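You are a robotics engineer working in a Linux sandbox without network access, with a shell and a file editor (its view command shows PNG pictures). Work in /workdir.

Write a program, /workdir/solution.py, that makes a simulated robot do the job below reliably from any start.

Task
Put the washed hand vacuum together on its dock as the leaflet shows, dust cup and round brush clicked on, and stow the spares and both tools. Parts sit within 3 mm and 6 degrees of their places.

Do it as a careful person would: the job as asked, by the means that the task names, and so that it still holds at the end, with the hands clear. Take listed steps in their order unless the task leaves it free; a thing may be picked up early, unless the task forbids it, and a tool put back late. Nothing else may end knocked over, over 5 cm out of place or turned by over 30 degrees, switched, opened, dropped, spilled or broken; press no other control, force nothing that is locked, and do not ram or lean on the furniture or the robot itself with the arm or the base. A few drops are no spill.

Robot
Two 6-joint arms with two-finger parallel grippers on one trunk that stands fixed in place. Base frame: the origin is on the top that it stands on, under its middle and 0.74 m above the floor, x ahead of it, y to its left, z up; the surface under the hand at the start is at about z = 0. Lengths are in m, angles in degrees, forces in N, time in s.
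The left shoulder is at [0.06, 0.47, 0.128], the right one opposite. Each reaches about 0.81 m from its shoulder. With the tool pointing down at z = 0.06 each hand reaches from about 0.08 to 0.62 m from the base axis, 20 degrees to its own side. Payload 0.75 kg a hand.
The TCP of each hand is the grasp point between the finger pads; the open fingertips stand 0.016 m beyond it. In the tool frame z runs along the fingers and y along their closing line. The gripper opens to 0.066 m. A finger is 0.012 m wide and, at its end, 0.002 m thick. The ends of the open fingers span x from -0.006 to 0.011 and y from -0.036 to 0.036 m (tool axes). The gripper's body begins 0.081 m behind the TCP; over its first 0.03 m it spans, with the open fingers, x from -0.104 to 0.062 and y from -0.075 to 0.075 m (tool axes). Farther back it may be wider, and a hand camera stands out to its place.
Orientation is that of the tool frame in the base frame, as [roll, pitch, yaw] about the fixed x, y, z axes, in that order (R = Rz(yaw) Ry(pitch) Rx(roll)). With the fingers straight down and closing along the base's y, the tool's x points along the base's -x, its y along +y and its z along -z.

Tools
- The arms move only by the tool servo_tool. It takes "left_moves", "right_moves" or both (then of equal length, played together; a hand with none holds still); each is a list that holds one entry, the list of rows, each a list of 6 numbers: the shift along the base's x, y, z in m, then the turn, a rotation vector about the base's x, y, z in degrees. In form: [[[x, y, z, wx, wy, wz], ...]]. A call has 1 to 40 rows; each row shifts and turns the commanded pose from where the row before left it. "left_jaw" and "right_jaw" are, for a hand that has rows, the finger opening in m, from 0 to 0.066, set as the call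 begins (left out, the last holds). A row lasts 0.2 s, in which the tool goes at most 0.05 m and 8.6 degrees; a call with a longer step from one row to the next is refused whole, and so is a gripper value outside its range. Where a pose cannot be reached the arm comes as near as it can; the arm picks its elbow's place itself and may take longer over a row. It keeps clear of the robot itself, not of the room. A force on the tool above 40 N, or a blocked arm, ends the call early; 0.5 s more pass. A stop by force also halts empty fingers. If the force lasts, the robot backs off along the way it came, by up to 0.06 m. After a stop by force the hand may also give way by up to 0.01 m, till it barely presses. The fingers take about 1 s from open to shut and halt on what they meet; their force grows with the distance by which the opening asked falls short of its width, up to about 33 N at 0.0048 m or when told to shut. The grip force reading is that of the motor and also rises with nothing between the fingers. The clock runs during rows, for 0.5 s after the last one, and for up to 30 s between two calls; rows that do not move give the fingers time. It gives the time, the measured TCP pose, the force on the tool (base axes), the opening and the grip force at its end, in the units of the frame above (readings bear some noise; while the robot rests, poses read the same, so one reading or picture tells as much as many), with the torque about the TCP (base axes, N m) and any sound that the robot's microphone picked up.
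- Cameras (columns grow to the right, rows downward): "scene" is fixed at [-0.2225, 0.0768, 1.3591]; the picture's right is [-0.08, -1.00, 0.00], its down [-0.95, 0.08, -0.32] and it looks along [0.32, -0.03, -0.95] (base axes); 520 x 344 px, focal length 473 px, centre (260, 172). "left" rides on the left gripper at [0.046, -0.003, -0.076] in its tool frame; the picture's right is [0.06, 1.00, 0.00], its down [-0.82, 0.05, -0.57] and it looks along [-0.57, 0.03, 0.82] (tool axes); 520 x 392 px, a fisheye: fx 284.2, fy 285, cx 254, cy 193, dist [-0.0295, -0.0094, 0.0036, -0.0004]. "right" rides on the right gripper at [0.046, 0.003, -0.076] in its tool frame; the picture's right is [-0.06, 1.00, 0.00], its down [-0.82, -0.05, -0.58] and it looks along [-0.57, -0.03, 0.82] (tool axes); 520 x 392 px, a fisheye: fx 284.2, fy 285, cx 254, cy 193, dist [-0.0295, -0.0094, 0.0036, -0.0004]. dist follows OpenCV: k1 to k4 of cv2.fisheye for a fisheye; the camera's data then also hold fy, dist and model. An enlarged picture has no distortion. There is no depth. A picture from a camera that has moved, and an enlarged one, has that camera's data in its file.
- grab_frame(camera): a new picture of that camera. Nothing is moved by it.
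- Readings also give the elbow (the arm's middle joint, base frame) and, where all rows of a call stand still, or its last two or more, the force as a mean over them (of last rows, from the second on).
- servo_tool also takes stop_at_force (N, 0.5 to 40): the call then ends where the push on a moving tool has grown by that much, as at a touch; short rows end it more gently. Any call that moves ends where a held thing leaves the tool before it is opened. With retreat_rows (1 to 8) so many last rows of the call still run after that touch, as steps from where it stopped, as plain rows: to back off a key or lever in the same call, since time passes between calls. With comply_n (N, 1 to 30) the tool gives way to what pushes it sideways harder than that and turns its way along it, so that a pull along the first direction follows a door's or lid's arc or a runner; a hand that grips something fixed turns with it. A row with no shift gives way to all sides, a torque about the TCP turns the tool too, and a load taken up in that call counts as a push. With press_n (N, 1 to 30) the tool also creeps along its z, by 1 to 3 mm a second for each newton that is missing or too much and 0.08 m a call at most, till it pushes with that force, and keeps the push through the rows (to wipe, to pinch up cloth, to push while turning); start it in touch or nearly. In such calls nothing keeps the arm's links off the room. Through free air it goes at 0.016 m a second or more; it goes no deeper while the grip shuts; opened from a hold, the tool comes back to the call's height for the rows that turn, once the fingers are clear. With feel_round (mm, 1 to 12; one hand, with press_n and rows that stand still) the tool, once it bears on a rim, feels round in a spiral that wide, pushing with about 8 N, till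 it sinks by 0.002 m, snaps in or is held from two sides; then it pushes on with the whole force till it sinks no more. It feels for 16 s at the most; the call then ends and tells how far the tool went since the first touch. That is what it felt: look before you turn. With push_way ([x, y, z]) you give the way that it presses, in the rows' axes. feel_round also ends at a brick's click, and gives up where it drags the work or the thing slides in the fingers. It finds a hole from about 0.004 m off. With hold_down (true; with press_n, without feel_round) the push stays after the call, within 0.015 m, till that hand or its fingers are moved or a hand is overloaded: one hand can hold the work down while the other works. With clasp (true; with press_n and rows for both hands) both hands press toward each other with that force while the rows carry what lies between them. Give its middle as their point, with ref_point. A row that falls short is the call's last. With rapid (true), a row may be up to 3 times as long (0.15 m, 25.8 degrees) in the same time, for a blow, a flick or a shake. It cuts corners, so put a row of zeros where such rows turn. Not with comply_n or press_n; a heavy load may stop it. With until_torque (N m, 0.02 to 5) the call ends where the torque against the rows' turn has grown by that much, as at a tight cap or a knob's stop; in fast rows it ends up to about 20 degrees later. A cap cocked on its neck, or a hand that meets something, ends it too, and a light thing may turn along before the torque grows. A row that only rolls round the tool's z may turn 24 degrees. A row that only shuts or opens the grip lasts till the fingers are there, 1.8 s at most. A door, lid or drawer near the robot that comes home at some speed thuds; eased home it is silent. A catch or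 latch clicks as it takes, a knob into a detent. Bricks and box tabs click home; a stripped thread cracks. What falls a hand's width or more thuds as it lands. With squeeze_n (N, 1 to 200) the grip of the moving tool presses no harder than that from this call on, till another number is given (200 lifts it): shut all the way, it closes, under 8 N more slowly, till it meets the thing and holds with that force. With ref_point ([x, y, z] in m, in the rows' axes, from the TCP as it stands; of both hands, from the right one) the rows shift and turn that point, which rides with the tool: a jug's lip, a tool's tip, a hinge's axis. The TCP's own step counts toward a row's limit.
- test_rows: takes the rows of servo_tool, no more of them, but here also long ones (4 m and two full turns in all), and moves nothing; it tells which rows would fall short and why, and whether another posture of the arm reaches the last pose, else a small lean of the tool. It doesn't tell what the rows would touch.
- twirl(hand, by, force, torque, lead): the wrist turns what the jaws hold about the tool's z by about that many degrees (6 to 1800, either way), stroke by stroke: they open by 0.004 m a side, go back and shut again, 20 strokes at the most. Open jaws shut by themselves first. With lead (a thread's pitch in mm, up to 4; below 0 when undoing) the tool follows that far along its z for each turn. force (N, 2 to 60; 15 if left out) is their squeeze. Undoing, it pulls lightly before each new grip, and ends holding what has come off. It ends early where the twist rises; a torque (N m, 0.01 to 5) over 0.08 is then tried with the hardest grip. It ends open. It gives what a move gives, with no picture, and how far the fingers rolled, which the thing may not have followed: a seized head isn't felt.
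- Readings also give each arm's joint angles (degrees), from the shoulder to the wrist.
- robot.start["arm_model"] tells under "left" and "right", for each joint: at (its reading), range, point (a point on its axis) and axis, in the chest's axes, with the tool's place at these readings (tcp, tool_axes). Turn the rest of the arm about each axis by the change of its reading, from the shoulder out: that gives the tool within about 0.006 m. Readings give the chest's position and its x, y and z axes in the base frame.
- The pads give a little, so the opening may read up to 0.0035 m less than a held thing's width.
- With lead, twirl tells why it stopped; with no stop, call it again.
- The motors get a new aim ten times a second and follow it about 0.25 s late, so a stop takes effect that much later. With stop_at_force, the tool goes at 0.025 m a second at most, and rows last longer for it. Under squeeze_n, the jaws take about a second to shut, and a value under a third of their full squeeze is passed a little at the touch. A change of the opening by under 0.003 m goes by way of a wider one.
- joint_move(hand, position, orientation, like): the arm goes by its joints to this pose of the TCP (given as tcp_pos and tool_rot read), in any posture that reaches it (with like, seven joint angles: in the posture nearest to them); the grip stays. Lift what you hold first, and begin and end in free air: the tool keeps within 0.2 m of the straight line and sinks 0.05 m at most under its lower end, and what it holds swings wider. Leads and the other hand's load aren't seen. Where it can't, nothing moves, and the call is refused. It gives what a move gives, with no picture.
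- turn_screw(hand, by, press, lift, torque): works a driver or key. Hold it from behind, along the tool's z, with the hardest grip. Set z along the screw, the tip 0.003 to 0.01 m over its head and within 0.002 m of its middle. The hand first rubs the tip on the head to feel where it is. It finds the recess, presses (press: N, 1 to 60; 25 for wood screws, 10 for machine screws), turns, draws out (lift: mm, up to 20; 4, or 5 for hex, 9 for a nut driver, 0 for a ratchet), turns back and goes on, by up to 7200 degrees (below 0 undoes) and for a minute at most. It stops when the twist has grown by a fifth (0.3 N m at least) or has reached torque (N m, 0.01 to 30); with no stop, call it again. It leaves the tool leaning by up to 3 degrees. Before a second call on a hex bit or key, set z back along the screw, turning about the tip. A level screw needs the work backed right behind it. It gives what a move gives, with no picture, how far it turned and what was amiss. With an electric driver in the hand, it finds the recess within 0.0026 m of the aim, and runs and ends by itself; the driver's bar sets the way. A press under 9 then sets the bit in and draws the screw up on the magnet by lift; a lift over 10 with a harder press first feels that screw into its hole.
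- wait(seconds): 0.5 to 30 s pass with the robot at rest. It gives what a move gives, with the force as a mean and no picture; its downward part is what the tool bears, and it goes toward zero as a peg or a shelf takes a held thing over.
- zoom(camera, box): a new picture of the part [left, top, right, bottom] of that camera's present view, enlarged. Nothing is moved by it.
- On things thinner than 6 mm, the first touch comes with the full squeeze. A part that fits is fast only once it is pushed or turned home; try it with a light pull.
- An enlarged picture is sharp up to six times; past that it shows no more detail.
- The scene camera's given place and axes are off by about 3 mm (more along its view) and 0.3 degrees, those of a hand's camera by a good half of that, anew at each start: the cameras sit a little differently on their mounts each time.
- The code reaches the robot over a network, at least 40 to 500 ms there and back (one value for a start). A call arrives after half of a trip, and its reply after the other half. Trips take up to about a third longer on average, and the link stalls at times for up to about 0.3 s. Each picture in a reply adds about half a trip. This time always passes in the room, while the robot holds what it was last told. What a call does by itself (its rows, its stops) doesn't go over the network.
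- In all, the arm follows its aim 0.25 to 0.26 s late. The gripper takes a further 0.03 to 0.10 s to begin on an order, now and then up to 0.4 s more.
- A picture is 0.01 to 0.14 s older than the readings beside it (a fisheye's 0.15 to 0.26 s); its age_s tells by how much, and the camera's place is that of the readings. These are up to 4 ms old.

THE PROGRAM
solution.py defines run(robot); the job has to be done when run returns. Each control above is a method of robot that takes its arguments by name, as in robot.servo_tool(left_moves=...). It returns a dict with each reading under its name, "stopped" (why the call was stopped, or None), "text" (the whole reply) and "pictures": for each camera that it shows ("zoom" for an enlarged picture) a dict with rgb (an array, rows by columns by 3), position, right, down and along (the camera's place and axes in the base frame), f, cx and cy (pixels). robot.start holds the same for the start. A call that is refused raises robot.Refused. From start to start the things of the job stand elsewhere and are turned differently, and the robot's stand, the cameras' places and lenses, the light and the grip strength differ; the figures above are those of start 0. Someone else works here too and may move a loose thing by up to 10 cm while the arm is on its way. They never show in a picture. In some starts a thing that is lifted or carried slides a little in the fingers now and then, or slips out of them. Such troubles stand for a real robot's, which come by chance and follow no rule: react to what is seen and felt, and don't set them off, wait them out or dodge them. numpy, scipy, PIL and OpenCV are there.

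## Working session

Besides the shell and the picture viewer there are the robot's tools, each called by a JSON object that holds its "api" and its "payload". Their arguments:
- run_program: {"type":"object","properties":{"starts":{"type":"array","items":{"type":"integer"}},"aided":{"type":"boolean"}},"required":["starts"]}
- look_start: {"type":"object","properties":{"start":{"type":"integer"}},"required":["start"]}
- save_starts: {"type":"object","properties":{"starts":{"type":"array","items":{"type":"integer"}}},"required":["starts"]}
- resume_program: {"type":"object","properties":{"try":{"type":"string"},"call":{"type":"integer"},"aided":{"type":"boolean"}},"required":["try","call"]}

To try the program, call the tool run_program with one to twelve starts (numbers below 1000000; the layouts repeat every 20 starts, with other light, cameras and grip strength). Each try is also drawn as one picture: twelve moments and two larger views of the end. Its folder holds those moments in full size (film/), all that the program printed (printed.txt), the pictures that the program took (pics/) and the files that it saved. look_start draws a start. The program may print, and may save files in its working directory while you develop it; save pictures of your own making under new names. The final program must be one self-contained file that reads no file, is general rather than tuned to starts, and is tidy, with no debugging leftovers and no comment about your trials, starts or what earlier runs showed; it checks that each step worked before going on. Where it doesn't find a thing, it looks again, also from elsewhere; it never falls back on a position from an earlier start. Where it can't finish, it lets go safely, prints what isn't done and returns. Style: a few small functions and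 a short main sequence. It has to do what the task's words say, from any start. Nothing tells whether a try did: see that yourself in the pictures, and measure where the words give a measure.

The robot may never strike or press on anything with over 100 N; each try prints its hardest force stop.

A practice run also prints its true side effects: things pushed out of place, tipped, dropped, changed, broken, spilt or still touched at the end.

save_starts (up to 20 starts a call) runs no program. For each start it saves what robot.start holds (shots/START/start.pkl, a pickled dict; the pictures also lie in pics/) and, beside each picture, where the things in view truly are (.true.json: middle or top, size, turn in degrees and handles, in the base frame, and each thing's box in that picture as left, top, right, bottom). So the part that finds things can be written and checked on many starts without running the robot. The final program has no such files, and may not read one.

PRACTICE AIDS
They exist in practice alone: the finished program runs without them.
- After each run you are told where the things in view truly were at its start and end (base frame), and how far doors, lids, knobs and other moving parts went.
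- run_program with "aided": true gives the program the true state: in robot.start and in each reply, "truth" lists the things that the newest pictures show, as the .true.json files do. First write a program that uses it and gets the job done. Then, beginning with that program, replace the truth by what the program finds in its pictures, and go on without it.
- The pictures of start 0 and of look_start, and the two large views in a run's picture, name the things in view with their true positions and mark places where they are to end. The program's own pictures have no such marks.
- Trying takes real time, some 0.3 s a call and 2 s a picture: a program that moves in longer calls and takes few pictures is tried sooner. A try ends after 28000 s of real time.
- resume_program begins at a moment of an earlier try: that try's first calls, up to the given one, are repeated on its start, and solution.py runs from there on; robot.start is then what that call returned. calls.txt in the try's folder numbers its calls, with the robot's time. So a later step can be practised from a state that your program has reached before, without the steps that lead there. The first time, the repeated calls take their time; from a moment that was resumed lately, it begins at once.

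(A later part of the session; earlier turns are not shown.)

```bash
cd /workdir/dev; cat src/e_plan.py
```

```text
# ---------------------------------------------------------------- the table and ways across it

MAST = np.array([*[(-0.34 * (z - 90), 0, z, 28) for z in range(110, 530, 20)],
                 *[(-133, 0, z, 62) for z in range(560, 770, 40)]]) * MM
MAST_FOOT = Shape(Solid([(0, 49, 'drab'), (48, 49), (65, 44), (68, 34), (105, 30)], spacing=3))
ARM_FOOT = Shape(Solid([(0, 105, 'drab'), (13, 105)], spacing=5),
                 Solid([(0, 67, 'drab'), (80, 57), (90, 45), (165, 45)], spacing=5),
                 Solid([(0, 70, 47, 15, 'drab'), (55, 70, 47, 15)], x=-132, spacing=5))
LEAFLET = Shape(Solid([(0, 210, 149, 0.5), (1.5, 210, 149, 0.5, 'print')], spacing=8))
WALL_BEHIND = 0.135
LEAFLET_LEAN = pose([0, -25 * MM, 132 * MM], [62 * DEG, 0, 0])
STOCK = ['leaflet', 'dock', 'motor', 'battery', 'upholstery', 'filter', 'filter', 'disc', 'brush', 'cup',
         'crevice', 'guard']


class Thing:
    """A thing on the table. It is doubtful if it may rest in any way; step is the one that has seated it."""

    def __init__(self, kind, T=None):
        self.kind, self.T, self.doubtful, self.step = kind, T, False, None
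        self.shape = LEAFLET if kind == 'leaflet' else SHAPES[kind]

    @property
    def middle(self):
        return carry(self.T, self.shape.middle)

    def bounds(self, margin):
        return around(self.T, self.shape.radius + margin, -margin, self.shape.height + margin)


class World:
    """The arms, the things whose places are known, and those whose places are not."""

    def __init__(self, robot):
        self.robot, self.things, self.lost, self.arms = robot, [], [Thing(kind) for kind in STOCK], []
        self.arms += [Arm(robot, name, self.arms) for name in ('left', 'right')]
        self.feet = [(MAST_FOOT, pose())] + [(ARM_FOOT, pose(arm.shoulder * [1, 1, 0])) for arm in self.arms]
        self.scene = View(robot.start['pictures']['scene'])

    def look(self, at=None):
        """A picture from the scene camera; if points are given, one that is enlarged to show them."""
        view = snap(self.robot, 'scene', None if at is None else self.scene.box(at))
        view.balls = np.vstack([MAST, *[arm.body() for arm in self.arms]])
        return view

    def put(self, thing, T):
        thing.T = T
        if thing in self.lost:
            self.lost.remove(thing)
            self.things.append(thing)
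        if thing.kind == 'dock':
            for part in self.seated():
                part.T = self.goal(part.step)

    def lose(self, thing):
        if thing in self.things:
            self.things.remove(thing)
            self.lost = sorted([*self.lost, thing], key=lambda thing: STOCK.index(thing.kind))
            thing.doubtful, thing.step = thing.kind in GRIPS, None

    def one(self, kind):
        return next((thing for thing in self.things if thing.kind == kind), None)

    def seated(self):
        return [thing for step in STEPS for thing in self.things if thing.step is step]

    def open_steps(self):
        return [step for step in STEPS if all(thing.step is not step for thing in self.things)]

    def next_step(self):
        return next(iter(self.open_steps()), None)

    def goal(self, step):
        return self.one('dock').T @ pose([step.x * MM, 0, step.home * MM])

    def on_dock(self):
        """The dock, and all that sits on it."""
        return [self.one('dock'), *self.seated()]

    def under(self, goal):
        """The seated parts that are in line with a goal, from the bottom up."""
        return [part for part in self.seated() if norm((part.T - goal)[:2, 3]) < 0.02]

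    def placed(self, but=()):
        return [(thing.shape, thing.T) for thing in self.things if thing not in but] + self.feet

    def gaps(self, balls, but=(), more=np.zeros((0, 4))):
        """How far balls stay from the things, the wall, the robot's stand and more balls, up to 0.05 m."""
        flat = balls.reshape(-1, 4)
        centres, gap = flat[:, :3], flat[:, 3] + 0.05
        for shape, T in self.placed(but):
            near = norm(centres - carry(T, shape.middle)) < shape.reach + gap
            gap[near] = np.minimum(gap[near], shape.gap(carry(inv(T), centres[near])))
        if self.one('leaflet'):
            gap = np.minimum(gap, self.one('leaflet').T[0, 3] + WALL_BEHIND - centres[:, 0])
        others = np.vstack([MAST, more])
        gap = np.minimum(gap, (cdist(centres, others[:, :3]) - others[:, 3]).min(axis=1))
        return (gap - flat[:, 3]).reshape(balls.shape[:-1])

    def room(self, arm, q, hand, but=()):
        """For rows of joint angles, how far each of the arm's balls stays from anything."""
        balls = arm.balls(q, hand)
        return np.minimum(self.gaps(balls, but, arm.other.body() + [0, 0, 0, 15 * MM]), balls[..., 2] - balls[..., 3])


def part_balls(shape):
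    rows = shape.solids[0].rows
    heights = np.linspace(0.1, 0.9, 5) * shape.height
    reach = np.hypot(*(rows[:, 1:3] - rows[:, 3:]).T) + rows[:, 3]
    return np.c_[np.zeros((5, 2)), heights, np.interp(heights, rows[:, 0], reach) + 2 * MM]


def loaded_hand(arm):
    hand = gripper_balls(arm.opening)
    if arm.load is None:
        return hand
    load = part_balls(arm.load.shape)
    return np.vstack([hand, np.c_[carry(arm.grip, load[:, :3]), load[:, 3]]])


def joint_line(a, b):
    return np.linspace(a, b, int(abs(b - a).max() / (2.5 * DEG)) + 2)[1:]


def ways_out(arm, T):
    """Short joint paths that lead from a pose up and back into freer air."""
    inward = unit((arm.shoulder - T[:3, 3]) * [1, 1, 0])
    shifts = [UP * 0.04, UP * 0.1, UP * 0.18, UP * 0.26, -0.06 * T[:3, 2], inward * 0.06 + UP * 0.04,
              inward * 0.1 + UP * 0.12, inward * 0.16 + UP * 0.22]
    here = arm.joints_for([T])
    ways = [np.vstack([here, arm.line(T, moved(T, shift))]) for shift in shifts]
    return [here] + [way for way in ways
                     if arm.leeway(way)[-1] > 0 and abs(np.diff(way, axis=0)).max() < 0.3]


def find_way(world, arm, goal):
    """A short joint path to a pose that keeps clear of everything."""
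    hand = loaded_hand(arm)
    ends = np.vstack([arm.q, arm.joints_for([goal])])
    at_ends, room_at_ends = arm.balls(ends, hand), world.room(arm, ends, hand, [arm.load])

    def lack(path):
        away = norm(arm.balls(path, hand) - at_ends[:, None])
        wanted = (room_at_ends[:, None] - 3 * MM + 0.1 * away).min(axis=0).clip(None, 30 * MM)
        return (wanted - world.room(arm, path, hand, [arm.load])).max()

    def length(path):
        return norm(np.diff(arm.forward(path)[0][:, :3, 3], axis=0)).sum()

    outs, ins = ([way for way in ways_out(arm, T) if lack(way) < 4 * MM] for T in (arm.tool, goal))
    paths = [np.vstack([a, joint_line(a[-1], b[-1]), b[::-1]]) for a in outs for b in ins]
    tried = []
    for path in sorted(paths, key=length):
        tried.append((lack(path), len(tried), path))
        if tried[-1][0] <= 0:
            break
    least, _, path = min(tried)
    log('way', len(tried), len(paths), least / MM, length(path))  #D
    if least > 15 * MM:
        raise Trouble('there is no clear way')
    return path


def travel(world, arm, goal):
    """Go to a pose in free air. Its height is what the arm backs off to if its work there fails."""
    path, arm.free_height = find_way(world, arm, goal), 0
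    arm.follow(path, 35 * MM)
    arm.free_height = goal[2, 3]


def park(world, arm):
    """Take an arm out to its side, where it hides little of the table."""
    goal = pose(arm.shoulder * [1, 1, 0]) @ turned(12 * np.sign(arm.shoulder[1])) @ pose([0.38, 0, 0.23], [0, np.pi, 0])
    if norm(step_between(arm.tool, goal)[:3]) > 0.04:
        travel(world, arm, moved(goal, UP * 0.05 * bool(arm.load)))


def viewpoint(world, arm, points, but=(), distance=0.2, slope=25):
    """A tool pose from which the hand's camera has a free view of points."""
    middle = points.mean(axis=0)
    ahead = np.arctan2(*(middle - arm.shoulder)[1::-1])
    options = list(product(range(-60, 61, 15), (-10, 0, 12, 25), (0, 0.04, 0.09), (-12, 0, 15)))
    poses = []
    for swing, steeper, farther, off in options:
        down = (slope + steeper) * DEG
        turn = pose(middle, UP * (ahead + swing * DEG))
        eye = (distance + farther) * np.array([-np.cos(down), 0, np.sin(down)])
        poses.append(turn @ pose(eye, [0, down + (125 - off) * DEG, 0]) @ pose(-arm.lens.frame[:3, 3]))
    q = arm.joints_for(poses)
    room = world.room(arm, q, gripper_balls(OPEN)).min(axis=1)
    cost = norm(np.array(options) / [50, 20, 0.06, 25]) ** 2 + ((0.04 - room).clip(0) / 0.012) ** 2
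    cost[(room < 15 * MM) | (arm.leeway(q) < 10 * DEG)] = np.inf
    best = (np.inf, None)
    for i in np.argsort(cost):
        if cost[i] < best[0]:
            seen = in_sight((poses[i] @ arm.lens.frame)[:3, 3], points, world.placed(but), arm.other.body())
            best = min(best, (cost[i] + 15 * (1 - seen.mean()), i))
    if best[1] is None:
        raise Trouble('there is no place to look from')
    log('viewpoint', options[best[1]], best[0], cost[best[1]])  #D
    return poses[best[1]]


# ---------------------------------------------------------------- grips

# For each part: (width, height of the pads, turn of the closing line or None for any, best tilt).
GRIPS = {
    'motor': [(54, 106, None, 10)],
    'disc': [(25, 15.5, None, 0)],
    'filter': [(30, 45, None, 20)],
    'guard': [(39, 39, None, 20)],
    'cup': [(22, 97, None, 10)],
    'brush': [(43, 45, None, 30)],
    'battery': [(30, 50, 0, 25), (40, 50, 90, 25)],
    'crevice': [(11, 95, 0, 20), (25, 95, 90, 20)],
    'upholstery': [(20, 52, 90, 20), (56, 55, 0, 20)],
}
LYING_GRIPS = {**GRIPS, 'disc': [(25, 12, None, 0)], 'crevice': [(13, 65, 0, 0), (26, 65, 90, 0)]}
Hold = namedtuple('Hold', 'cost arm width opening pose')


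def grip_pose(height, heading, tilt, roll=0):
    """The tool's pose on a part: the pads on its axis, the fingers leaning toward the heading."""
    return (pose(UP * height * MM) @ turned(heading) @ pose(turn=[0, np.pi - tilt * DEG, 0]) @ turned(roll)
            @ pose(-PAD))


def headings(turn):
    return range(0, 360, 15) if turn is None else (turn, turn + 180)


def backed_off(T, by=60 * MM):
    return moved(T, by * unit(UP - T[:3, 2]))


def pose_costs(world, arm, poses, opening, rise, but):
    """How awkward it is to work at each pose, to come down to it by rise and to back off from it."""
    costs = np.full(len(poses), np.inf)
    chosen = np.flatnonzero([T[2, 2] < -0.3 and abs(T[2, 1]) < 0.26 for T in poses])
    if not len(chosen):
        return costs
    q = arm.joints_for([S for T in np.array(poses)[chosen]
                        for S in (T, moved(T, UP * rise / 2), moved(T, UP * rise), backed_off(T))])
    leeway, q = arm.leeway(q).reshape(-1, 4).min(axis=1) / DEG, q.reshape(-1, 4, 6)
    usable = (leeway > 8) & (np.ptp(q, axis=1).max(axis=1) < 1)
    if not usable.any():
        return costs
    chosen, leeway, q = chosen[usable], leeway[usable], q[usable]
    gaps = world.room(arm, np.vstack(q), gripper_balls(min(opening, OPEN)), but).reshape(len(q), 4, -1).min(axis=1) / MM
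    clear = gaps.min(axis=1) > -2
    gaps[:, :24] += np.repeat([20, 18, 15, 11, 7, 3], 4)
    room = gaps.min(axis=1)
    twist = (abs(q[:, 0, 3]) + abs(q[:, 0, 5]) / 2) / DEG
    slant = np.array(poses)[chosen, 2, 1]
    cost = norm(np.c_[(25 - room).clip(0) / 8, (35 - leeway).clip(0) / 14, twist / 90, slant / 0.1]) ** 2
    costs[chosen] = np.where(clear & (room > 4), cost, np.inf)
    return costs


def holds(world, part, T, rise=40 * MM):
    """For each arm, grip and tilt, the easiest hold on an upright part that has pose T."""
    found = []
    for arm, (width, height, turn, easy), tilt in product(world.arms, GRIPS[part.kind], range(0, 71, 10)):
        poses = [grip_pose(height, heading, tilt) for heading in headings(turn)]
        cost = pose_costs(world, arm, [T @ G for G in poses], (width + 18) * MM, rise, [part, *world.under(T)])
        found.append(Hold(cost.min() + ((tilt - easy) / 28) ** 2, arm, width * MM, (width + 22) * MM,
                          poses[cost.argmin()]))
    return found


def best_pair(takes, puts):
    """The cost of the easiest way from one pose of a part to another, and the hold at each."""
    take, put = min(zip(takes, puts), key=lambda pair: pair[0].cost + pair[1].cost)
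    return take.cost + put.cost, take, put


def odd_grips(part):
    """Widths and tool poses for a part that rests in any way: near its top, near its foot, end to end."""
    shape, rows = part.shape, part.shape.solids[0].rows / MM
    length, turns = shape.height / MM, [None] if shape.round else [0, 90]
    for (width, height, turn, _), tilt in product(LYING_GRIPS[part.kind], range(0, 131, 10)):
        yield width, [grip_pose(height, heading, tilt) for heading in headings(turn)]
    for turn, tilt in product(turns, range(90, 181, 15)):
        height = min(14, length / 2)
        width = 2 * np.interp(height, rows[:, 0], rows[:, 1 if turn else 2])
        yield width, [grip_pose(height, heading, tilt) for heading in headings(turn)]
    if length < 63:
        yield length, [grip_pose(length / 2, heading, 90, roll) for heading in headings(None) for roll in (90, 270)]


def odd_holds(world, part):
    """The holds on a part that has fallen or stands awkwardly, with the fingertips kept off the ground."""
    ground, found = carry(part.T, part.shape.edges[:, :3])[:, 2].min(), []
    tips = np.array([[-3, 0, 16], [8, 0, 16]]) * MM
    for arm, (width, grips), margin in product(world.arms, odd_grips(part), (22, 8)):
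        poses = [part.T @ G for G in grips]
        poses = [moved(T, UP * max(0, ground + 3 * MM - carry(T, tips)[:, 2].min())) for T in poses]
        opening = min((width + margin) * MM, OPEN)
        cost = pose_costs(world, arm, poses, opening, 40 * MM, [part])
        found.append(Hold(cost.min() + 20 / (opening / MM - width), arm, width * MM, opening,
                          inv(part.T) @ poses[cost.argmin()]))
    return sorted((hold for hold in found if hold.cost < np.inf), key=lambda hold: hold.cost)


def free_spots(world, part, radius):
    """Points of the table with room for a part."""
    spots = np.array([(x, y, 0.03, radius) for x in np.arange(0.14, 0.5, 0.05) for y in np.arange(-0.3, 0.31, 0.06)])
    return spots[world.gaps(spots, [part]) > 35 * MM, :3] * [1, 1, 0]


def place_aside(world, arm, part, grip, width):
    """The cost and the pose of the best way to put down a part that is held so; upright if it can be."""
    shape = part.shape
    for extra, sides in ((0, [(0, 0)]), (30, stable_sides(shape)[1:-1]), (60, [(180, 0)])):
        rests = [rest.T @ turned(spin) for rest in rests_on(shape, sides)[::2]
                 for spin in headings(None if shape.round else 0)]
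        rests = [T for T in rests if (T @ inv(grip))[2, 2] < -0.3 and abs((T @ inv(grip))[2, 1]) < 0.26]
        spots = free_spots(world, part, shape.reach if extra else shape.radius)
        poses = [moved(T, spot) for T in rests[::len(rests) // 30 + 1] for spot in spots]
        costs = pose_costs(world, arm, [T @ inv(grip) for T in poses], width + 18 * MM, 35 * MM, [part])
        costs += [norm(T[:2, 3] - [0.25, 0]) / 0.1 for T in poses]
        if np.isfinite(costs).any():
            return extra + costs.min(), poses[costs.argmin()]
    return np.inf, None
```

```bash
cd /workdir/dev; cat src/f_survey.py
```

```text
# ---------------------------------------------------------------- finding things by their colours

TABLE = np.array(list(product(range(-120, 720, 4), range(-600, 600, 4), [0]))) * MM
TO_TONE = np.array([[1 / 3, 1 / 3, 1 / 3], [1, 0, -1], [-0.5, 1, -0.5]], np.float32).T
WOOD_RGB = np.array([1.25, 0.95, 0.68])
CLEAR, FAIR = 0.72, 0.58
STANDING, LYING, PROPPED = doubt_of(5, 0.1, 0.05, 8), doubt_of(5, 1.5, 2, 8), doubt_of(5, 8, 9, 9)
DRAB = list(COLOURS).index('drab')


def paint(view, table, things):
    """For each pixel, the colour and the distance of what is known to be there."""
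    eye = view.frame[:3, 3]
    spots = [np.c_[view.balls + [0, 0, 0, 5 * MM], np.full(len(view.balls), DRAB)]]
    for shape, T in things + [(shape, view.frame @ place) for shape, place in view.blockers]:
        skin = shape.skin[np.sum(shape.skin[:, 5:] * (carry(inv(T), eye) - shape.skin[:, :3]), axis=1) > 0]
        spots.append(np.c_[carry(T, skin[:, :3]), skin[:, 3:5]])
    spots = np.vstack(spots)
    away, pixels = norm(spots[:, :3] - eye), view.project(spots[:, :3]).round().astype(int).tolist()
    ahead = (spots[:, :3] - eye) @ view.frame[:3, 2]
    sizes = spots[:, 3] * view.focal[0] / (ahead if view.fisheye is None else away)
    canvas = np.full((*view.free.shape, 2), (DRAB, np.inf), np.float32)
    cv2.fillConvexPoly(canvas, cv2.convexHull(view.project(table).clip(-9999, 9999).astype(np.int32)), (0, np.inf))
    for i in np.argsort(-away):
        if ahead[i] > 0.3 * away[i]:
            cv2.circle(canvas, pixels[i], int(sizes[i] + 0.9), (spots[i, 4], away[i]), -1)
    return canvas[..., 0].astype(int), canvas[..., 1]


class Clues:
    """What a picture shows beyond the known things: for each pixel and colour, odds from -1 to 1.
    Colours are judged against the table's; an enlarged picture takes its exposure from the wide one."""

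    def __init__(self, world, view, wide=None, but=()):
        self.view, table = view, wide.table if wide else TABLE
        shown = table[view.free[self.pixels(table)] > 0]
        rgb = view.rgb[self.pixels(shown)] + 1
        if wide:
            self.gain = wide.gain * (wide.view.rgb[wide.pixels(shown)].sum() + 1) / (rgb.sum() + 1)
        else:
            warmth = rgb[:, 0] - rgb[:, 2]
            self.gain = WOOD_RGB / np.median(rgb[warmth > 0.6 * np.percentile(warmth, 85)], axis=0)
        tone = np.log((view.tone - 25) * self.gain.astype(np.float32) + 0.15) @ TO_TONE
        misfit = np.dstack([np.square(tone - np.float32(mean)) @ np.float32(spread) ** -2
                            for mean, spread in COLOURS.values()])
        if not wide:
            wood = shown[cv2.dilate(misfit[..., 0], np.ones((5, 5)))[self.pixels(shown)] < 5]
            low, high = np.percentile(wood, [0.2, 99.8], axis=0)
            table = table[np.all((low <= table) & (table <= high), axis=1)]
        self.table = table
        expected, self.depth = paint(view, table, world.placed(but))
        known = np.minimum(np.take_along_axis(misfit, expected[..., None], 2), misfit[..., :1]).clip(None, 12)
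        self.odds = ((known - misfit) / 5).clip(-1, 1)

    def pixels(self, points):
        columns, rows = np.moveaxis(self.view.project(points).round().astype(int), -1, 0)
        return rows.clip(0, len(self.view.free) - 1), columns.clip(0, len(self.view.free.T) - 1)

    def tally(self, shape, T, shifts=np.zeros((1, 3)), count=1000, size=1):
        """For a pose and shifts of it, these areas of a shape: what speaks for it less what speaks
        against it, what speaks at all, what is in sight, and all."""
        skin = shape.skin[:count]
        points = carry(T, shape.middle + size * (skin[:, :3] - shape.middle)) + shifts[:, None]
        rays, at = self.view.frame[:3, 3] - points, self.pixels(points)
        away = norm(rays)
        area = np.einsum('...i,...i', rays, skin[:, 5:] @ T[:3, :3].T).clip(0) / away
        seen = area * self.view.free[at] * (away < self.depth[at] + 8 * MM)
        odds = self.odds[(*at, skin[:, 4].astype(int))]
        return np.sum([seen * odds, seen * abs(odds), seen, area], axis=-1)

    def match(self, shape, T, shifts=np.zeros((1, 3)), count=1000):
        """How far the picture has a shape's colours within its outline and not beyond (1 at best)."""
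        good, telling, _, whole = self.tally(shape, T, shifts, count)
        beyond = self.tally(shape, T, shifts, count, 1.5)[0].clip(0)
        return (good - beyond) / (0.8 * telling + 0.2 * whole), telling

    def rank(self, shape, rests, spots):
        """The numbers of rests, and the spots for them, that the colours speak for; the best first."""
        promise = cv2.dilate(self.odds[..., np.unique(shape.skin[:, 4]).astype(int)].max(axis=-1), np.ones((5, 5)))
        found = []
        for number, rest in enumerate(rests):
            core = carry(rest.T, shape.skin[:60, :3])
            core = core.mean(axis=0), core[np.argsort(core[:, 2])[:20]].mean(axis=0)
            near = spots[promise[self.pixels(spots[:, None] + core)].max(axis=1) > 0.7]
            for count, kept in ((16, 800), (70, 60)):
                near = near[np.argsort(-self.tally(shape, rest.T, near, count)[0])[:kept]]
            match, area = self.match(shape, rest.T, near, 250)
            found.append(np.c_[match * area ** 0.3, np.full(len(near), number), near][match > 0.15])
        found = np.vstack(found)
        found = found[np.argsort(-found[:, 0])]
        return found[:, 1].astype(int), found[:, 2:]


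Rest = namedtuple('Rest', 'side T doubt')
Found = namedtuple('Found', 'merit T')


def best_of(found):
    return max(found, key=lambda one: one.merit, default=Found(0, None))


def resting(shape, lean, spin, yaw=0):
    """A shape that is turned so and touches the plane z = 0, its middle over the origin."""
    T = np.eye(4)
    T[:3, :3] = about('ZYZ', np.array([yaw, lean, spin]) * DEG)
    T[:3, 3] = -np.r_[carry(T, shape.middle)[:2], carry(T, shape.edges[:, :3])[:, 2].min()]
    return T


def stable_sides(shape):
    """(lean, spin) of a part that stands, lies on one of its sides, or stands on its head."""
    def height(side):
        return carry(resting(shape, *side), shape.middle)[2]

    lying = [min(product(range(78, 103), [spin]), key=height) for spin in ([0] if shape.round else [0, 90])]
    return [(0, 0), *lying, (180, 0)]


def rests_on(shape, sides, doubt=LYING):
    """The poses of a part on each of some sides, all round."""
    rests = []
    for lean, spin in sides:
        for yaw in range(0, 360 if lean % 180 else 1 if shape.round else 180, 15):
            T = resting(shape, lean, spin, yaw)
            rests.append(Rest((lean, spin), T, doubt_moved(doubt, -T[:3, :3] @ shape.middle) if lean else STANDING))
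    return rests


def whereabouts(world, thing, table):
    """Where a thing may be, as pairs of rests and of spots for them."""
    shape, dock, step = thing.shape, world.one('dock'), world.next_step()
    if thing.kind == 'leaflet':
        yield [Rest(0, turned(yaw) @ LEAFLET_LEAN, 4 * STANDING) for yaw in range(-125, -54, 5)], table[::11]
    elif thing.kind == 'dock':
        yield [Rest(yaw // 90, turned(yaw), STANDING) for yaw in range(0, 360, 6)], table[::3]
    elif not thing.doubtful:
        yield rests_on(shape, [(0, 0)]), table
    elif dock:
        top, *plate = dock.shape.solids[0].rows[-1]
        ground = table + np.outer(side_gap(*carry(inv(dock.T), table).T[:2], *plate) < 0, UP * top)
        yield rests_on(shape, stable_sides(shape)), ground
        if step and step.kind == thing.kind:
            goal = world.goal(step)
            leans = [(lean, turned(yaw) @ pose(turn=[0, lean * DEG, 0]) @ turned(yaw_of(goal) / DEG - yaw))
                     for lean, yaw in [(0, 0), *product((10, 20, 30), range(0, 360, 30))]]
            spots = product(range(-9, 10, 3), range(-9, 10, 3), range(0, step.rims[0] - step.home + 1, 3))
            yield [Rest(0, leans[0][1], doubt_of(1, 5, 2, 3))], goal[:3, 3] + np.outer(range(0, 6, 2), UP * MM)
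            yield [Rest(lean, T, PROPPED) for lean, T in leans], goal[:3, 3] + np.array(list(spots)) * MM
        sides = product(range(15, 180, 15), [0] if shape.round else range(0, 180, 45))
        yield rests_on(shape, sides, PROPPED), ground


def appraise(world, clues, thing, guess, doubt):
    """Fit a thing near a guess; the merit tells how well edges and colours agree with it."""
    fit = locate(clues.view, [(thing.shape, np.eye(4))], guess, doubt, world.placed([thing]), 2, (7, 4, 2, 1.2, 0.8))
    match = clues.match(thing.shape, fit.T)[0][0]
    log('  appraise', thing.kind, fit.score, fit.count, match, carry(fit.T, thing.shape.middle) / MM, lean_of(fit.T) / DEG, np.arctan2(fit.T[1, 2], fit.T[0, 2]) / DEG)  #D
    return Found(fit.score + 0.4 * match, fit.T)


def identify(world, clues, thing, rests, spots):
    """The best of the poses that an enlarged picture suggests for a thing."""
    numbers, spots = clues.rank(thing.shape, rests, spots)
    found, sides = [], []
    for i in np.sort(np.unique(numbers, return_index=True)[1]):
        rest, clear = rests[numbers[i]], best_of(found).merit > 1
        if sides.count(rest.side) < (4 if clear else 12) and len(sides) < 26:
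            sides.append(rest.side)
            found.append(appraise(world, clues, thing, moved(rest.T, spots[i]), rest.doubt))
    return best_of(found)


def search(world, look, wide, thing, rests, spots):
    """Enlarge the places where a wide picture suggests a thing, and give the best find."""
    shape, found = thing.shape, []
    numbers, places = wide.rank(shape, rests, spots)
    while len(places) and len(found) < 4 and best_of(found).merit < CLEAR + 0.1:
        middle = places[0] + carry(rests[numbers[0]].T, shape.middle)
        radius = min(0.6 * shape.reach, 0.06) + 0.015
        clues = Clues(world, look(around(pose(middle), shape.reach + radius, -shape.reach, shape.reach)), wide)
        found.append(identify(world, clues, thing, rests, spots[norm(spots - places[0]) < radius + 0.015]))
        log(' place', thing.kind, len(rests), places[0] / MM, found[-1].merit)  #D
        elsewhere = norm(places - places[0]) > radius
        numbers, places = numbers[elsewhere], places[elsewhere]
    return best_of(found)


def find(world, look, view, thing, enough, near=None):
    """Look for a lost thing in a view, and note its place if it shows well enough."""
    wide, found = Clues(world, view), []
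    table = wide.table if near is None else wide.table[norm((wide.table - near)[:, :2]) < 0.08]
    for rests, spots in whereabouts(world, thing, table):
        if len(rests) < 100 or best_of(found).merit < CLEAR:
            found.append(search(world, look, wide, thing, rests, spots))
    merit, T = best_of(found)
    log('FIND', thing.kind, view.tag, [round(float(f.merit), 2) for f in found], *([carry(T, thing.shape.middle) / MM, lean_of(T) / DEG, yaw_of(T) / DEG] if merit else []), tru(thing.kind))  #D
    if merit > enough:
        world.put(thing, T)


def check_place(world, wide, thing):
    """See whether a thing is still where it was. One that is out of sight is taken to be."""
    clues = Clues(world, world.look(thing.bounds(0.02)), wide, [thing])
    _, _, seen, whole = clues.tally(thing.shape, thing.T)
    merit, T = appraise(world, clues, thing, thing.T, doubt_of(2, 0.1, 0.05, 1.5))
    log('check', thing.kind, thing.step is not None, merit, (seen / whole)[0], dd(thing.T, T))  #D
    if merit > CLEAR and not thing.step:
        world.put(thing, T)
    elif merit < (0.3 if thing.step else 0.5) and seen > 0.7 * whole:
        world.lose(thing)


def look_closer(world, points, distance):
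    """Bring the nearer free hand's camera over some points. Gives that arm and its view."""
    arm = min(world.arms, key=lambda arm: (arm.load is not None, norm(points[0] - arm.shoulder)))
    park(world, arm.other)
    arm.set_jaw(OPEN)
    travel(world, arm, viewpoint(world, arm, points, [thing for thing in world.things if thing.doubtful], distance, 55))
    view = arm.look()
    marks = [thing for thing in world.things if not thing.doubtful and thing.kind != 'leaflet'
             and thing is not arm.other.load]
    if marks:
        sight(world, arm, view, marks, FIRST_SLACK)
    return arm, view


def outlooks(world):
    """Cameras and their views, one after another: the scene, the next seat, the table from the hands."""
    yield world.look, world.look(), CLEAR
    step = world.next_step()
    if step and world.one('dock') and any(thing.doubtful and thing.kind == step.kind for thing in world.lost):
        arm, view = look_closer(world, around(world.goal(step), 5 * MM, 12 * MM, 30 * MM), 0.2)
        yield arm.look, view, FAIR
    for x, y in ((0.12, 0.1), (0.3, 0.05), (0.42, 0.25), (0.42, -0.25), (0.3, -0.05), (0.12, -0.1)):
        arm, view = look_closer(world, np.array([[x, y, 0.03]]), 0.34)
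        yield arm.look, view, CLEAR
    for arm in world.arms:
        park(world, arm)
    yield world.look, world.look(), FAIR


def survey(world):
    """Bring the places of all things up to date."""
    for arm in world.arms:
        park(world, arm)
    wide = Clues(world, world.look())
    for thing in list(world.things):
        covered = thing.step and world.under(thing.T)[-1] is not thing
        if not covered and all(thing is not arm.load for arm in world.arms) and (world.one('dock') or not thing.step):
            check_place(world, wide, thing)
    if world.lost:
        for look, view, enough in outlooks(world):
            for thing in list(world.lost):
                find(world, look, view, thing, enough)
            if not world.lost:
                break
    for arm in world.arms:
        park(world, arm)


def inspect(world, part):
    """See from close by just how a part rests."""
    arm, view = look_closer(world, part.bounds(-5 * MM), 0.2)
    world.lose(part)
    find(world, arm.look, view, part, FAIR, part.middle)
    if part in world.lost:
        raise Trouble(f'the {part.kind} is not where it seemed to be')
```

```bash
cd /workdir/dev; cat src/g_skill.py src/h_main.py
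```

```text
# ---------------------------------------------------------------- seeing from the hands

SEEN = 0.33
SLACK, FIRST_SLACK = doubt_of(0.7, 0.7, 0.25, 0.25), doubt_of(4, 2, 0.5, 2)
SLIP_DOUBT = np.diag(np.array([3 * MM, 0.8 * MM, 3 * MM, 2 * DEG, 5 * DEG, 2 * DEG]) ** 2)


def locate_things(world, view, things, doubt):
    """Fit things as one body; the fit gives the pose of the first."""
    anchor = things[0].T
    return locate(view, [(thing.shape, inv(anchor) @ thing.T) for thing in things], anchor, doubt,
                  world.placed(things))


def sight(world, arm, view, things, slack=SLACK):
    """Set an arm's error right by things in its view. Tells whether they were seen."""
    known = things[0].T
    arm.loosen(known, slack)
    fit = locate_things(world, view, things, arm.doubt_at(known))
    log(' sight', arm.name, things[0].kind, fit.score, fit.count, dd(known, fit.T), sd(fit.spread))  #D
    if fit.score > SEEN:
        arm.correct(fit.T, known, fit.spread)
        view.frame = known @ inv(fit.T) @ view.frame
    return fit.score > SEEN


def blur(view, T, across, along):
    """The doubt that stays in any fit: so many mm across the line of sight and along it."""
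    ray = np.r_[unit(T[:3, 3] - view.frame[:3, 3]), 0, 0, 0]
    return doubt_of(across, across, 0.5, 0.5) + np.outer(ray, ray) * (along * MM) ** 2


def check_grip(world, arm, view):
    """Find how the part lies in the fingers, and return the doubt about that."""
    part, axes = arm.load, np.kron(np.eye(2), arm.tool[:3, :3])
    doubt = doubt_moved(axes @ SLIP_DOUBT @ axes.T, part.T[:3, 3] - carry(arm.tool, PAD))
    fit = locate_things(world, view, [part], doubt)
    log(' grip', fit.score, fit.count, dd(part.T, fit.T), sd(fit.spread))  #D
    if fit.score < SEEN:
        return doubt
    part.T, arm.grip = fit.T, inv(arm.tool) @ fit.T
    return fit.spread + blur(view, part.T, 0.4, 1.5)


def watch(world, arm, part, guides, doubt):
    """Fit a part in an enlarged picture that also shows the things it is to sit on."""
    top = guides[0].T[2, 3] + guides[0].shape.height - part.T[2, 3]
    view = arm.look(around(part.T, 0.04, top - 0.05, max(top + 0.03, min(part.shape.height, 0.065))))
    if not sight(world, arm, view, guides):
        raise Trouble(f'the {guides[0].kind} is not where it was')
    fit = locate_things(world, view, [part], doubt)
    log(' watch', fit.score, fit.count, dd(part.T, fit.T), sd(fit.spread), 'ray', unit(part.T[:3, 3] - view.frame[:3, 3]))  #D
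    fit.spread = fit.spread + arm.doubt_at(part.T) + blur(view, part.T, 0.15, 2)
    return fit


def measure(world, arm, guides):
    """Find the held part's pose over its seat with the cameras of both hands."""
    part, view = arm.load, arm.look()
    doubt = check_grip(world, arm, view)
    sight(world, arm, view, guides)
    arm.loosen(part.T, doubt)
    doubt = arm.doubt_at(part.T)
    fit = watch(world, arm.other, part, guides, doubt + doubt_of(2, 2, 1.5, 1.5))
    if fit.score > SEEN:
        gain = doubt @ inv(doubt + fit.spread)
        arm.correct(part.T, moved(part.T, gain @ step_between(part.T, fit.T)), doubt - gain @ doubt)


# ---------------------------------------------------------------- handling

def take(world, part, hold, rise=40 * MM):
    """Pick a part up."""
    arm, T = hold.arm, part.T @ hold.pose
    arm.set_jaw(hold.width + 24 * MM)
    travel(world, arm, backed_off(T))
    for back, slack in ((35 * MM, FIRST_SLACK), (12 * MM, 4 * SLACK), (0, SLACK), (0, SLACK)):
        view = arm.look(None if back else around(part.T, part.shape.radius + 6 * MM, 0, part.shape.height))
        if not sight(world, arm, view, [part], slack):
            raise Trouble(f'the {part.kind} is not where it was')
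        arm.settle(backed_off(T, back), (2.5 * MM, 3 * MM) if back else (1.2 * MM, MM))
        log('at', dd(T, arm.tool), tru(part.kind))  #D
    arm.set_jaw(0)
    log('closed', arm.opening / MM, dd(T, arm.tool), arm.force)  #D
    if abs(arm.opening - hold.width + MM) > 4.5 * MM:
        arm.set_jaw(hold.width + 24 * MM)
        raise Trouble(f'the fingers missed the {part.kind}')
    arm.load_with(part)
    arm.go(moved(arm.tool, UP * rise), 8 * MM)
    check_grip(world, arm, arm.look())
    log('lifted', arm.opening / MM, dd(inv(hold.pose), arm.grip), tru(part.kind))  #D


def holding_at(arm, goal, height):
    """The tool's pose that puts the held part so high over a goal."""
    return moved(goal, UP * height) @ inv(arm.grip)


def height_over(part, goal):
    return part.T[2, 3] - goal[2, 3]


def lower(arm, goal, end, lag=3.5 * MM):
    """Let the held part down to a height over the goal. Gives False where it meets something first."""
    asked = got = height_over(arm.load, goal)
    while asked > end:
        asked = max(end, min(asked - MM, got - lag - 0.5 * MM), asked - 4 * MM)
        stopped = arm.go(holding_at(arm, goal, asked), 2.5 * MM, free=False)['stopped']
        before, got = got, height_over(arm.load, goal)
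        log('  down', asked / MM, dd(goal, arm.load.T), arm.force)  #D
        if stopped or 'snap' in arm.heard or got - asked > lag and before - got < 0.7 * MM:
            return False
    return True


def line_up(world, arm, goal, guides, rim):
    """Bring the held part's foot to the middle of its seat, just over the rim."""
    for height in (9, 7, 6):
        arm.settle(holding_at(arm, goal, rim + height * MM), (1.2 * MM, 2 * MM), 2, arm.grip[:3, 3])
        measure(world, arm, guides)
        miss = step_between(goal, arm.load.T)
        log('over', dd(goal, arm.load.T), tru(arm.load.kind))  #D
        if norm(miss[:2]) < 2 * MM and norm(miss[3:]) < 1.5 * DEG:
            break
    for height in (5, 2.5):
        arm.settle(holding_at(arm, goal, rim + height * MM), (height * 0.2 * MM, 1.5 * MM), 4, arm.grip[:3, 3])
    log('lined', dd(goal, arm.load.T))  #D


def let_go(arm):
    """Ease the push, open the fingers and back off."""
    T = arm.tool
    arm.unload()
    arm.go(T, free=False)
    arm.set_jaw(arm.opening + 14 * MM)
    log('opened', dd(T, arm.tool))  #D
    arm.go(backed_off(T, 12 * MM), 5 * MM)
    arm.go(backed_off(T), 10 * MM)


def set_down(world, arm, spot):
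    """Stand the held part on the table."""
    travel(world, arm, holding_at(arm, spot, 35 * MM))
    view = arm.look()
    check_grip(world, arm, view)
    sight(world, arm, view, world.on_dock(), FIRST_SLACK)
    arm.settle(holding_at(arm, spot, 18 * MM), (2 * MM, 1.5 * MM))
    if lower(arm, spot, -25 * MM):
        raise Trouble('the table was not felt')
    arm.load.T = spot
    let_go(arm)


def seat(world, arm, step, goal):
    """Put the held part into its place, press it home if it clicks, and let go."""
    part, guides = arm.load, [world.one(kind) for kind in step.guides]
    rims = [(rim - step.home) * MM for rim in step.rims]
    travel(world, arm, holding_at(arm, goal, rims[0] + 30 * MM))
    sight(world, arm, arm.look(), world.on_dock(), FIRST_SLACK)
    gap = around(goal, part.shape.radius, rims[-1] + MM, rims[0] + 20 * MM)
    travel(world, arm.other, viewpoint(world, arm.other, gap, [part, *world.under(goal)]))
    if not sight(world, arm.other, arm.other.look(), world.on_dock(), FIRST_SLACK):
        raise Trouble('the dock is not where it was')
    arm.settle(holding_at(arm, goal, rims[0] + 16 * MM), (3 * MM, 3 * MM), 2, arm.grip[:3, 3])
    measure(world, arm, guides)
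    rim = rims[0]
    for _ in range(10):
        line_up(world, arm, goal, guides, rim)
        arm.heard = ''
        if rim > rims[-1] and lower(arm, goal, rims[-1] + 8 * MM):
            rim = rims[-1]
            continue
        lower(arm, goal, -8 * MM)
        if step.clicks and height_over(part, goal) < 5 * MM and 'snap' not in arm.heard:
            lower(arm, goal, -20 * MM, 14 * MM)
        measure(world, arm, guides)
        log('in?', dd(goal, part.T), arm.force, arm.heard, tru(part.kind))  #D
        if 'snap' in arm.heard if step.clicks else height_over(part, goal) < step.drop * MM:
            break
    else:
        raise Trouble(f'the {part.kind} does not go in')
    let_go(arm)
    part.T, part.seated = goal, True
    fit = watch(world, arm.other, part, guides, doubt_of(2, 2, 2, 3))
    log('END', dd(goal, fit.T), tru(part.kind))  #D


# ---------------------------------------------------------------- the job

# The leaflet's steps. Lengths are in mm in the dock's frame: x along the dock, the height of the
# part's foot when home, the heights at which it meets a rim, and how far it may drop when let go.
Step = namedtuple('Step', 'kind guides x home rims clicks drop', defaults=(False, 3))
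STEPS = [
    Step('motor', ['dock'], 0, 8, [32]),
    Step('disc', ['motor'], 0, 117, [141], drop=21.5),
    Step('filter', ['motor'], 0, 129, [141]),
    Step('guard', ['motor'], 0, 141, [184]),
    Step('cup', ['motor'], 0, 133, [193, 141], clicks=True),
    Step('brush', ['cup', 'motor'], 0, 218, [238], clicks=True),
    Step('battery', ['dock'], -66, 8, [32]),
    Step('filter', ['dock'], -122, 8, [32, 20]),
    Step('crevice', ['dock'], 64, 32, [52]),
    Step('upholstery', ['dock'], 116, 32, [52]),
]


def advance(world, step):
    """Do a step, or stand its part where that is easier. Tells whether the step is done."""
    goal = world.one('dock').T @ pose([step.x * MM, 0, step.home * MM])
    parts = [thing for thing in world.things if thing.kind == step.kind and not thing.seated]
    puts = holds(world, parts[0], goal, (step.rims[0] - step.home + 30) * MM, world.under(goal)[1:])
    takes, part = min(((holds(world, part, part.T), part) for part in parts), key=lambda t: best_pair(t[0], puts)[0])
    cost, first, last = best_pair(takes, puts)
    log('=====', step.kind, cost, first.arm.name, first.width, 180 - lean_of(first.pose) / DEG)  #D
    stop = None
    if cost > 5:
        for spot in free_spots(world, part, [0] if part.shape.round else range(0, 180, 45)):
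            there = holds(world, part, spot)
            leg = best_pair(takes, there)
            total = leg[0] + best_pair(there, puts)[0] + 2
            if total < cost:
                cost, stop, (_, first, last) = total, spot, leg
        log('staged', cost, first.arm.name, first.width, 180 - lean_of(first.pose) / DEG, None if stop is None else stop[:3, 3])  #D
    if cost == np.inf:
        raise Trouble(f'the {part.kind} is out of reach')
    take(world, part, first)
    if stop is None:
        seat(world, first.arm, step, goal @ last.pose @ inv(first.pose))
    else:
        set_down(world, first.arm, stop @ last.pose @ inv(first.pose))
    return stop is None
```

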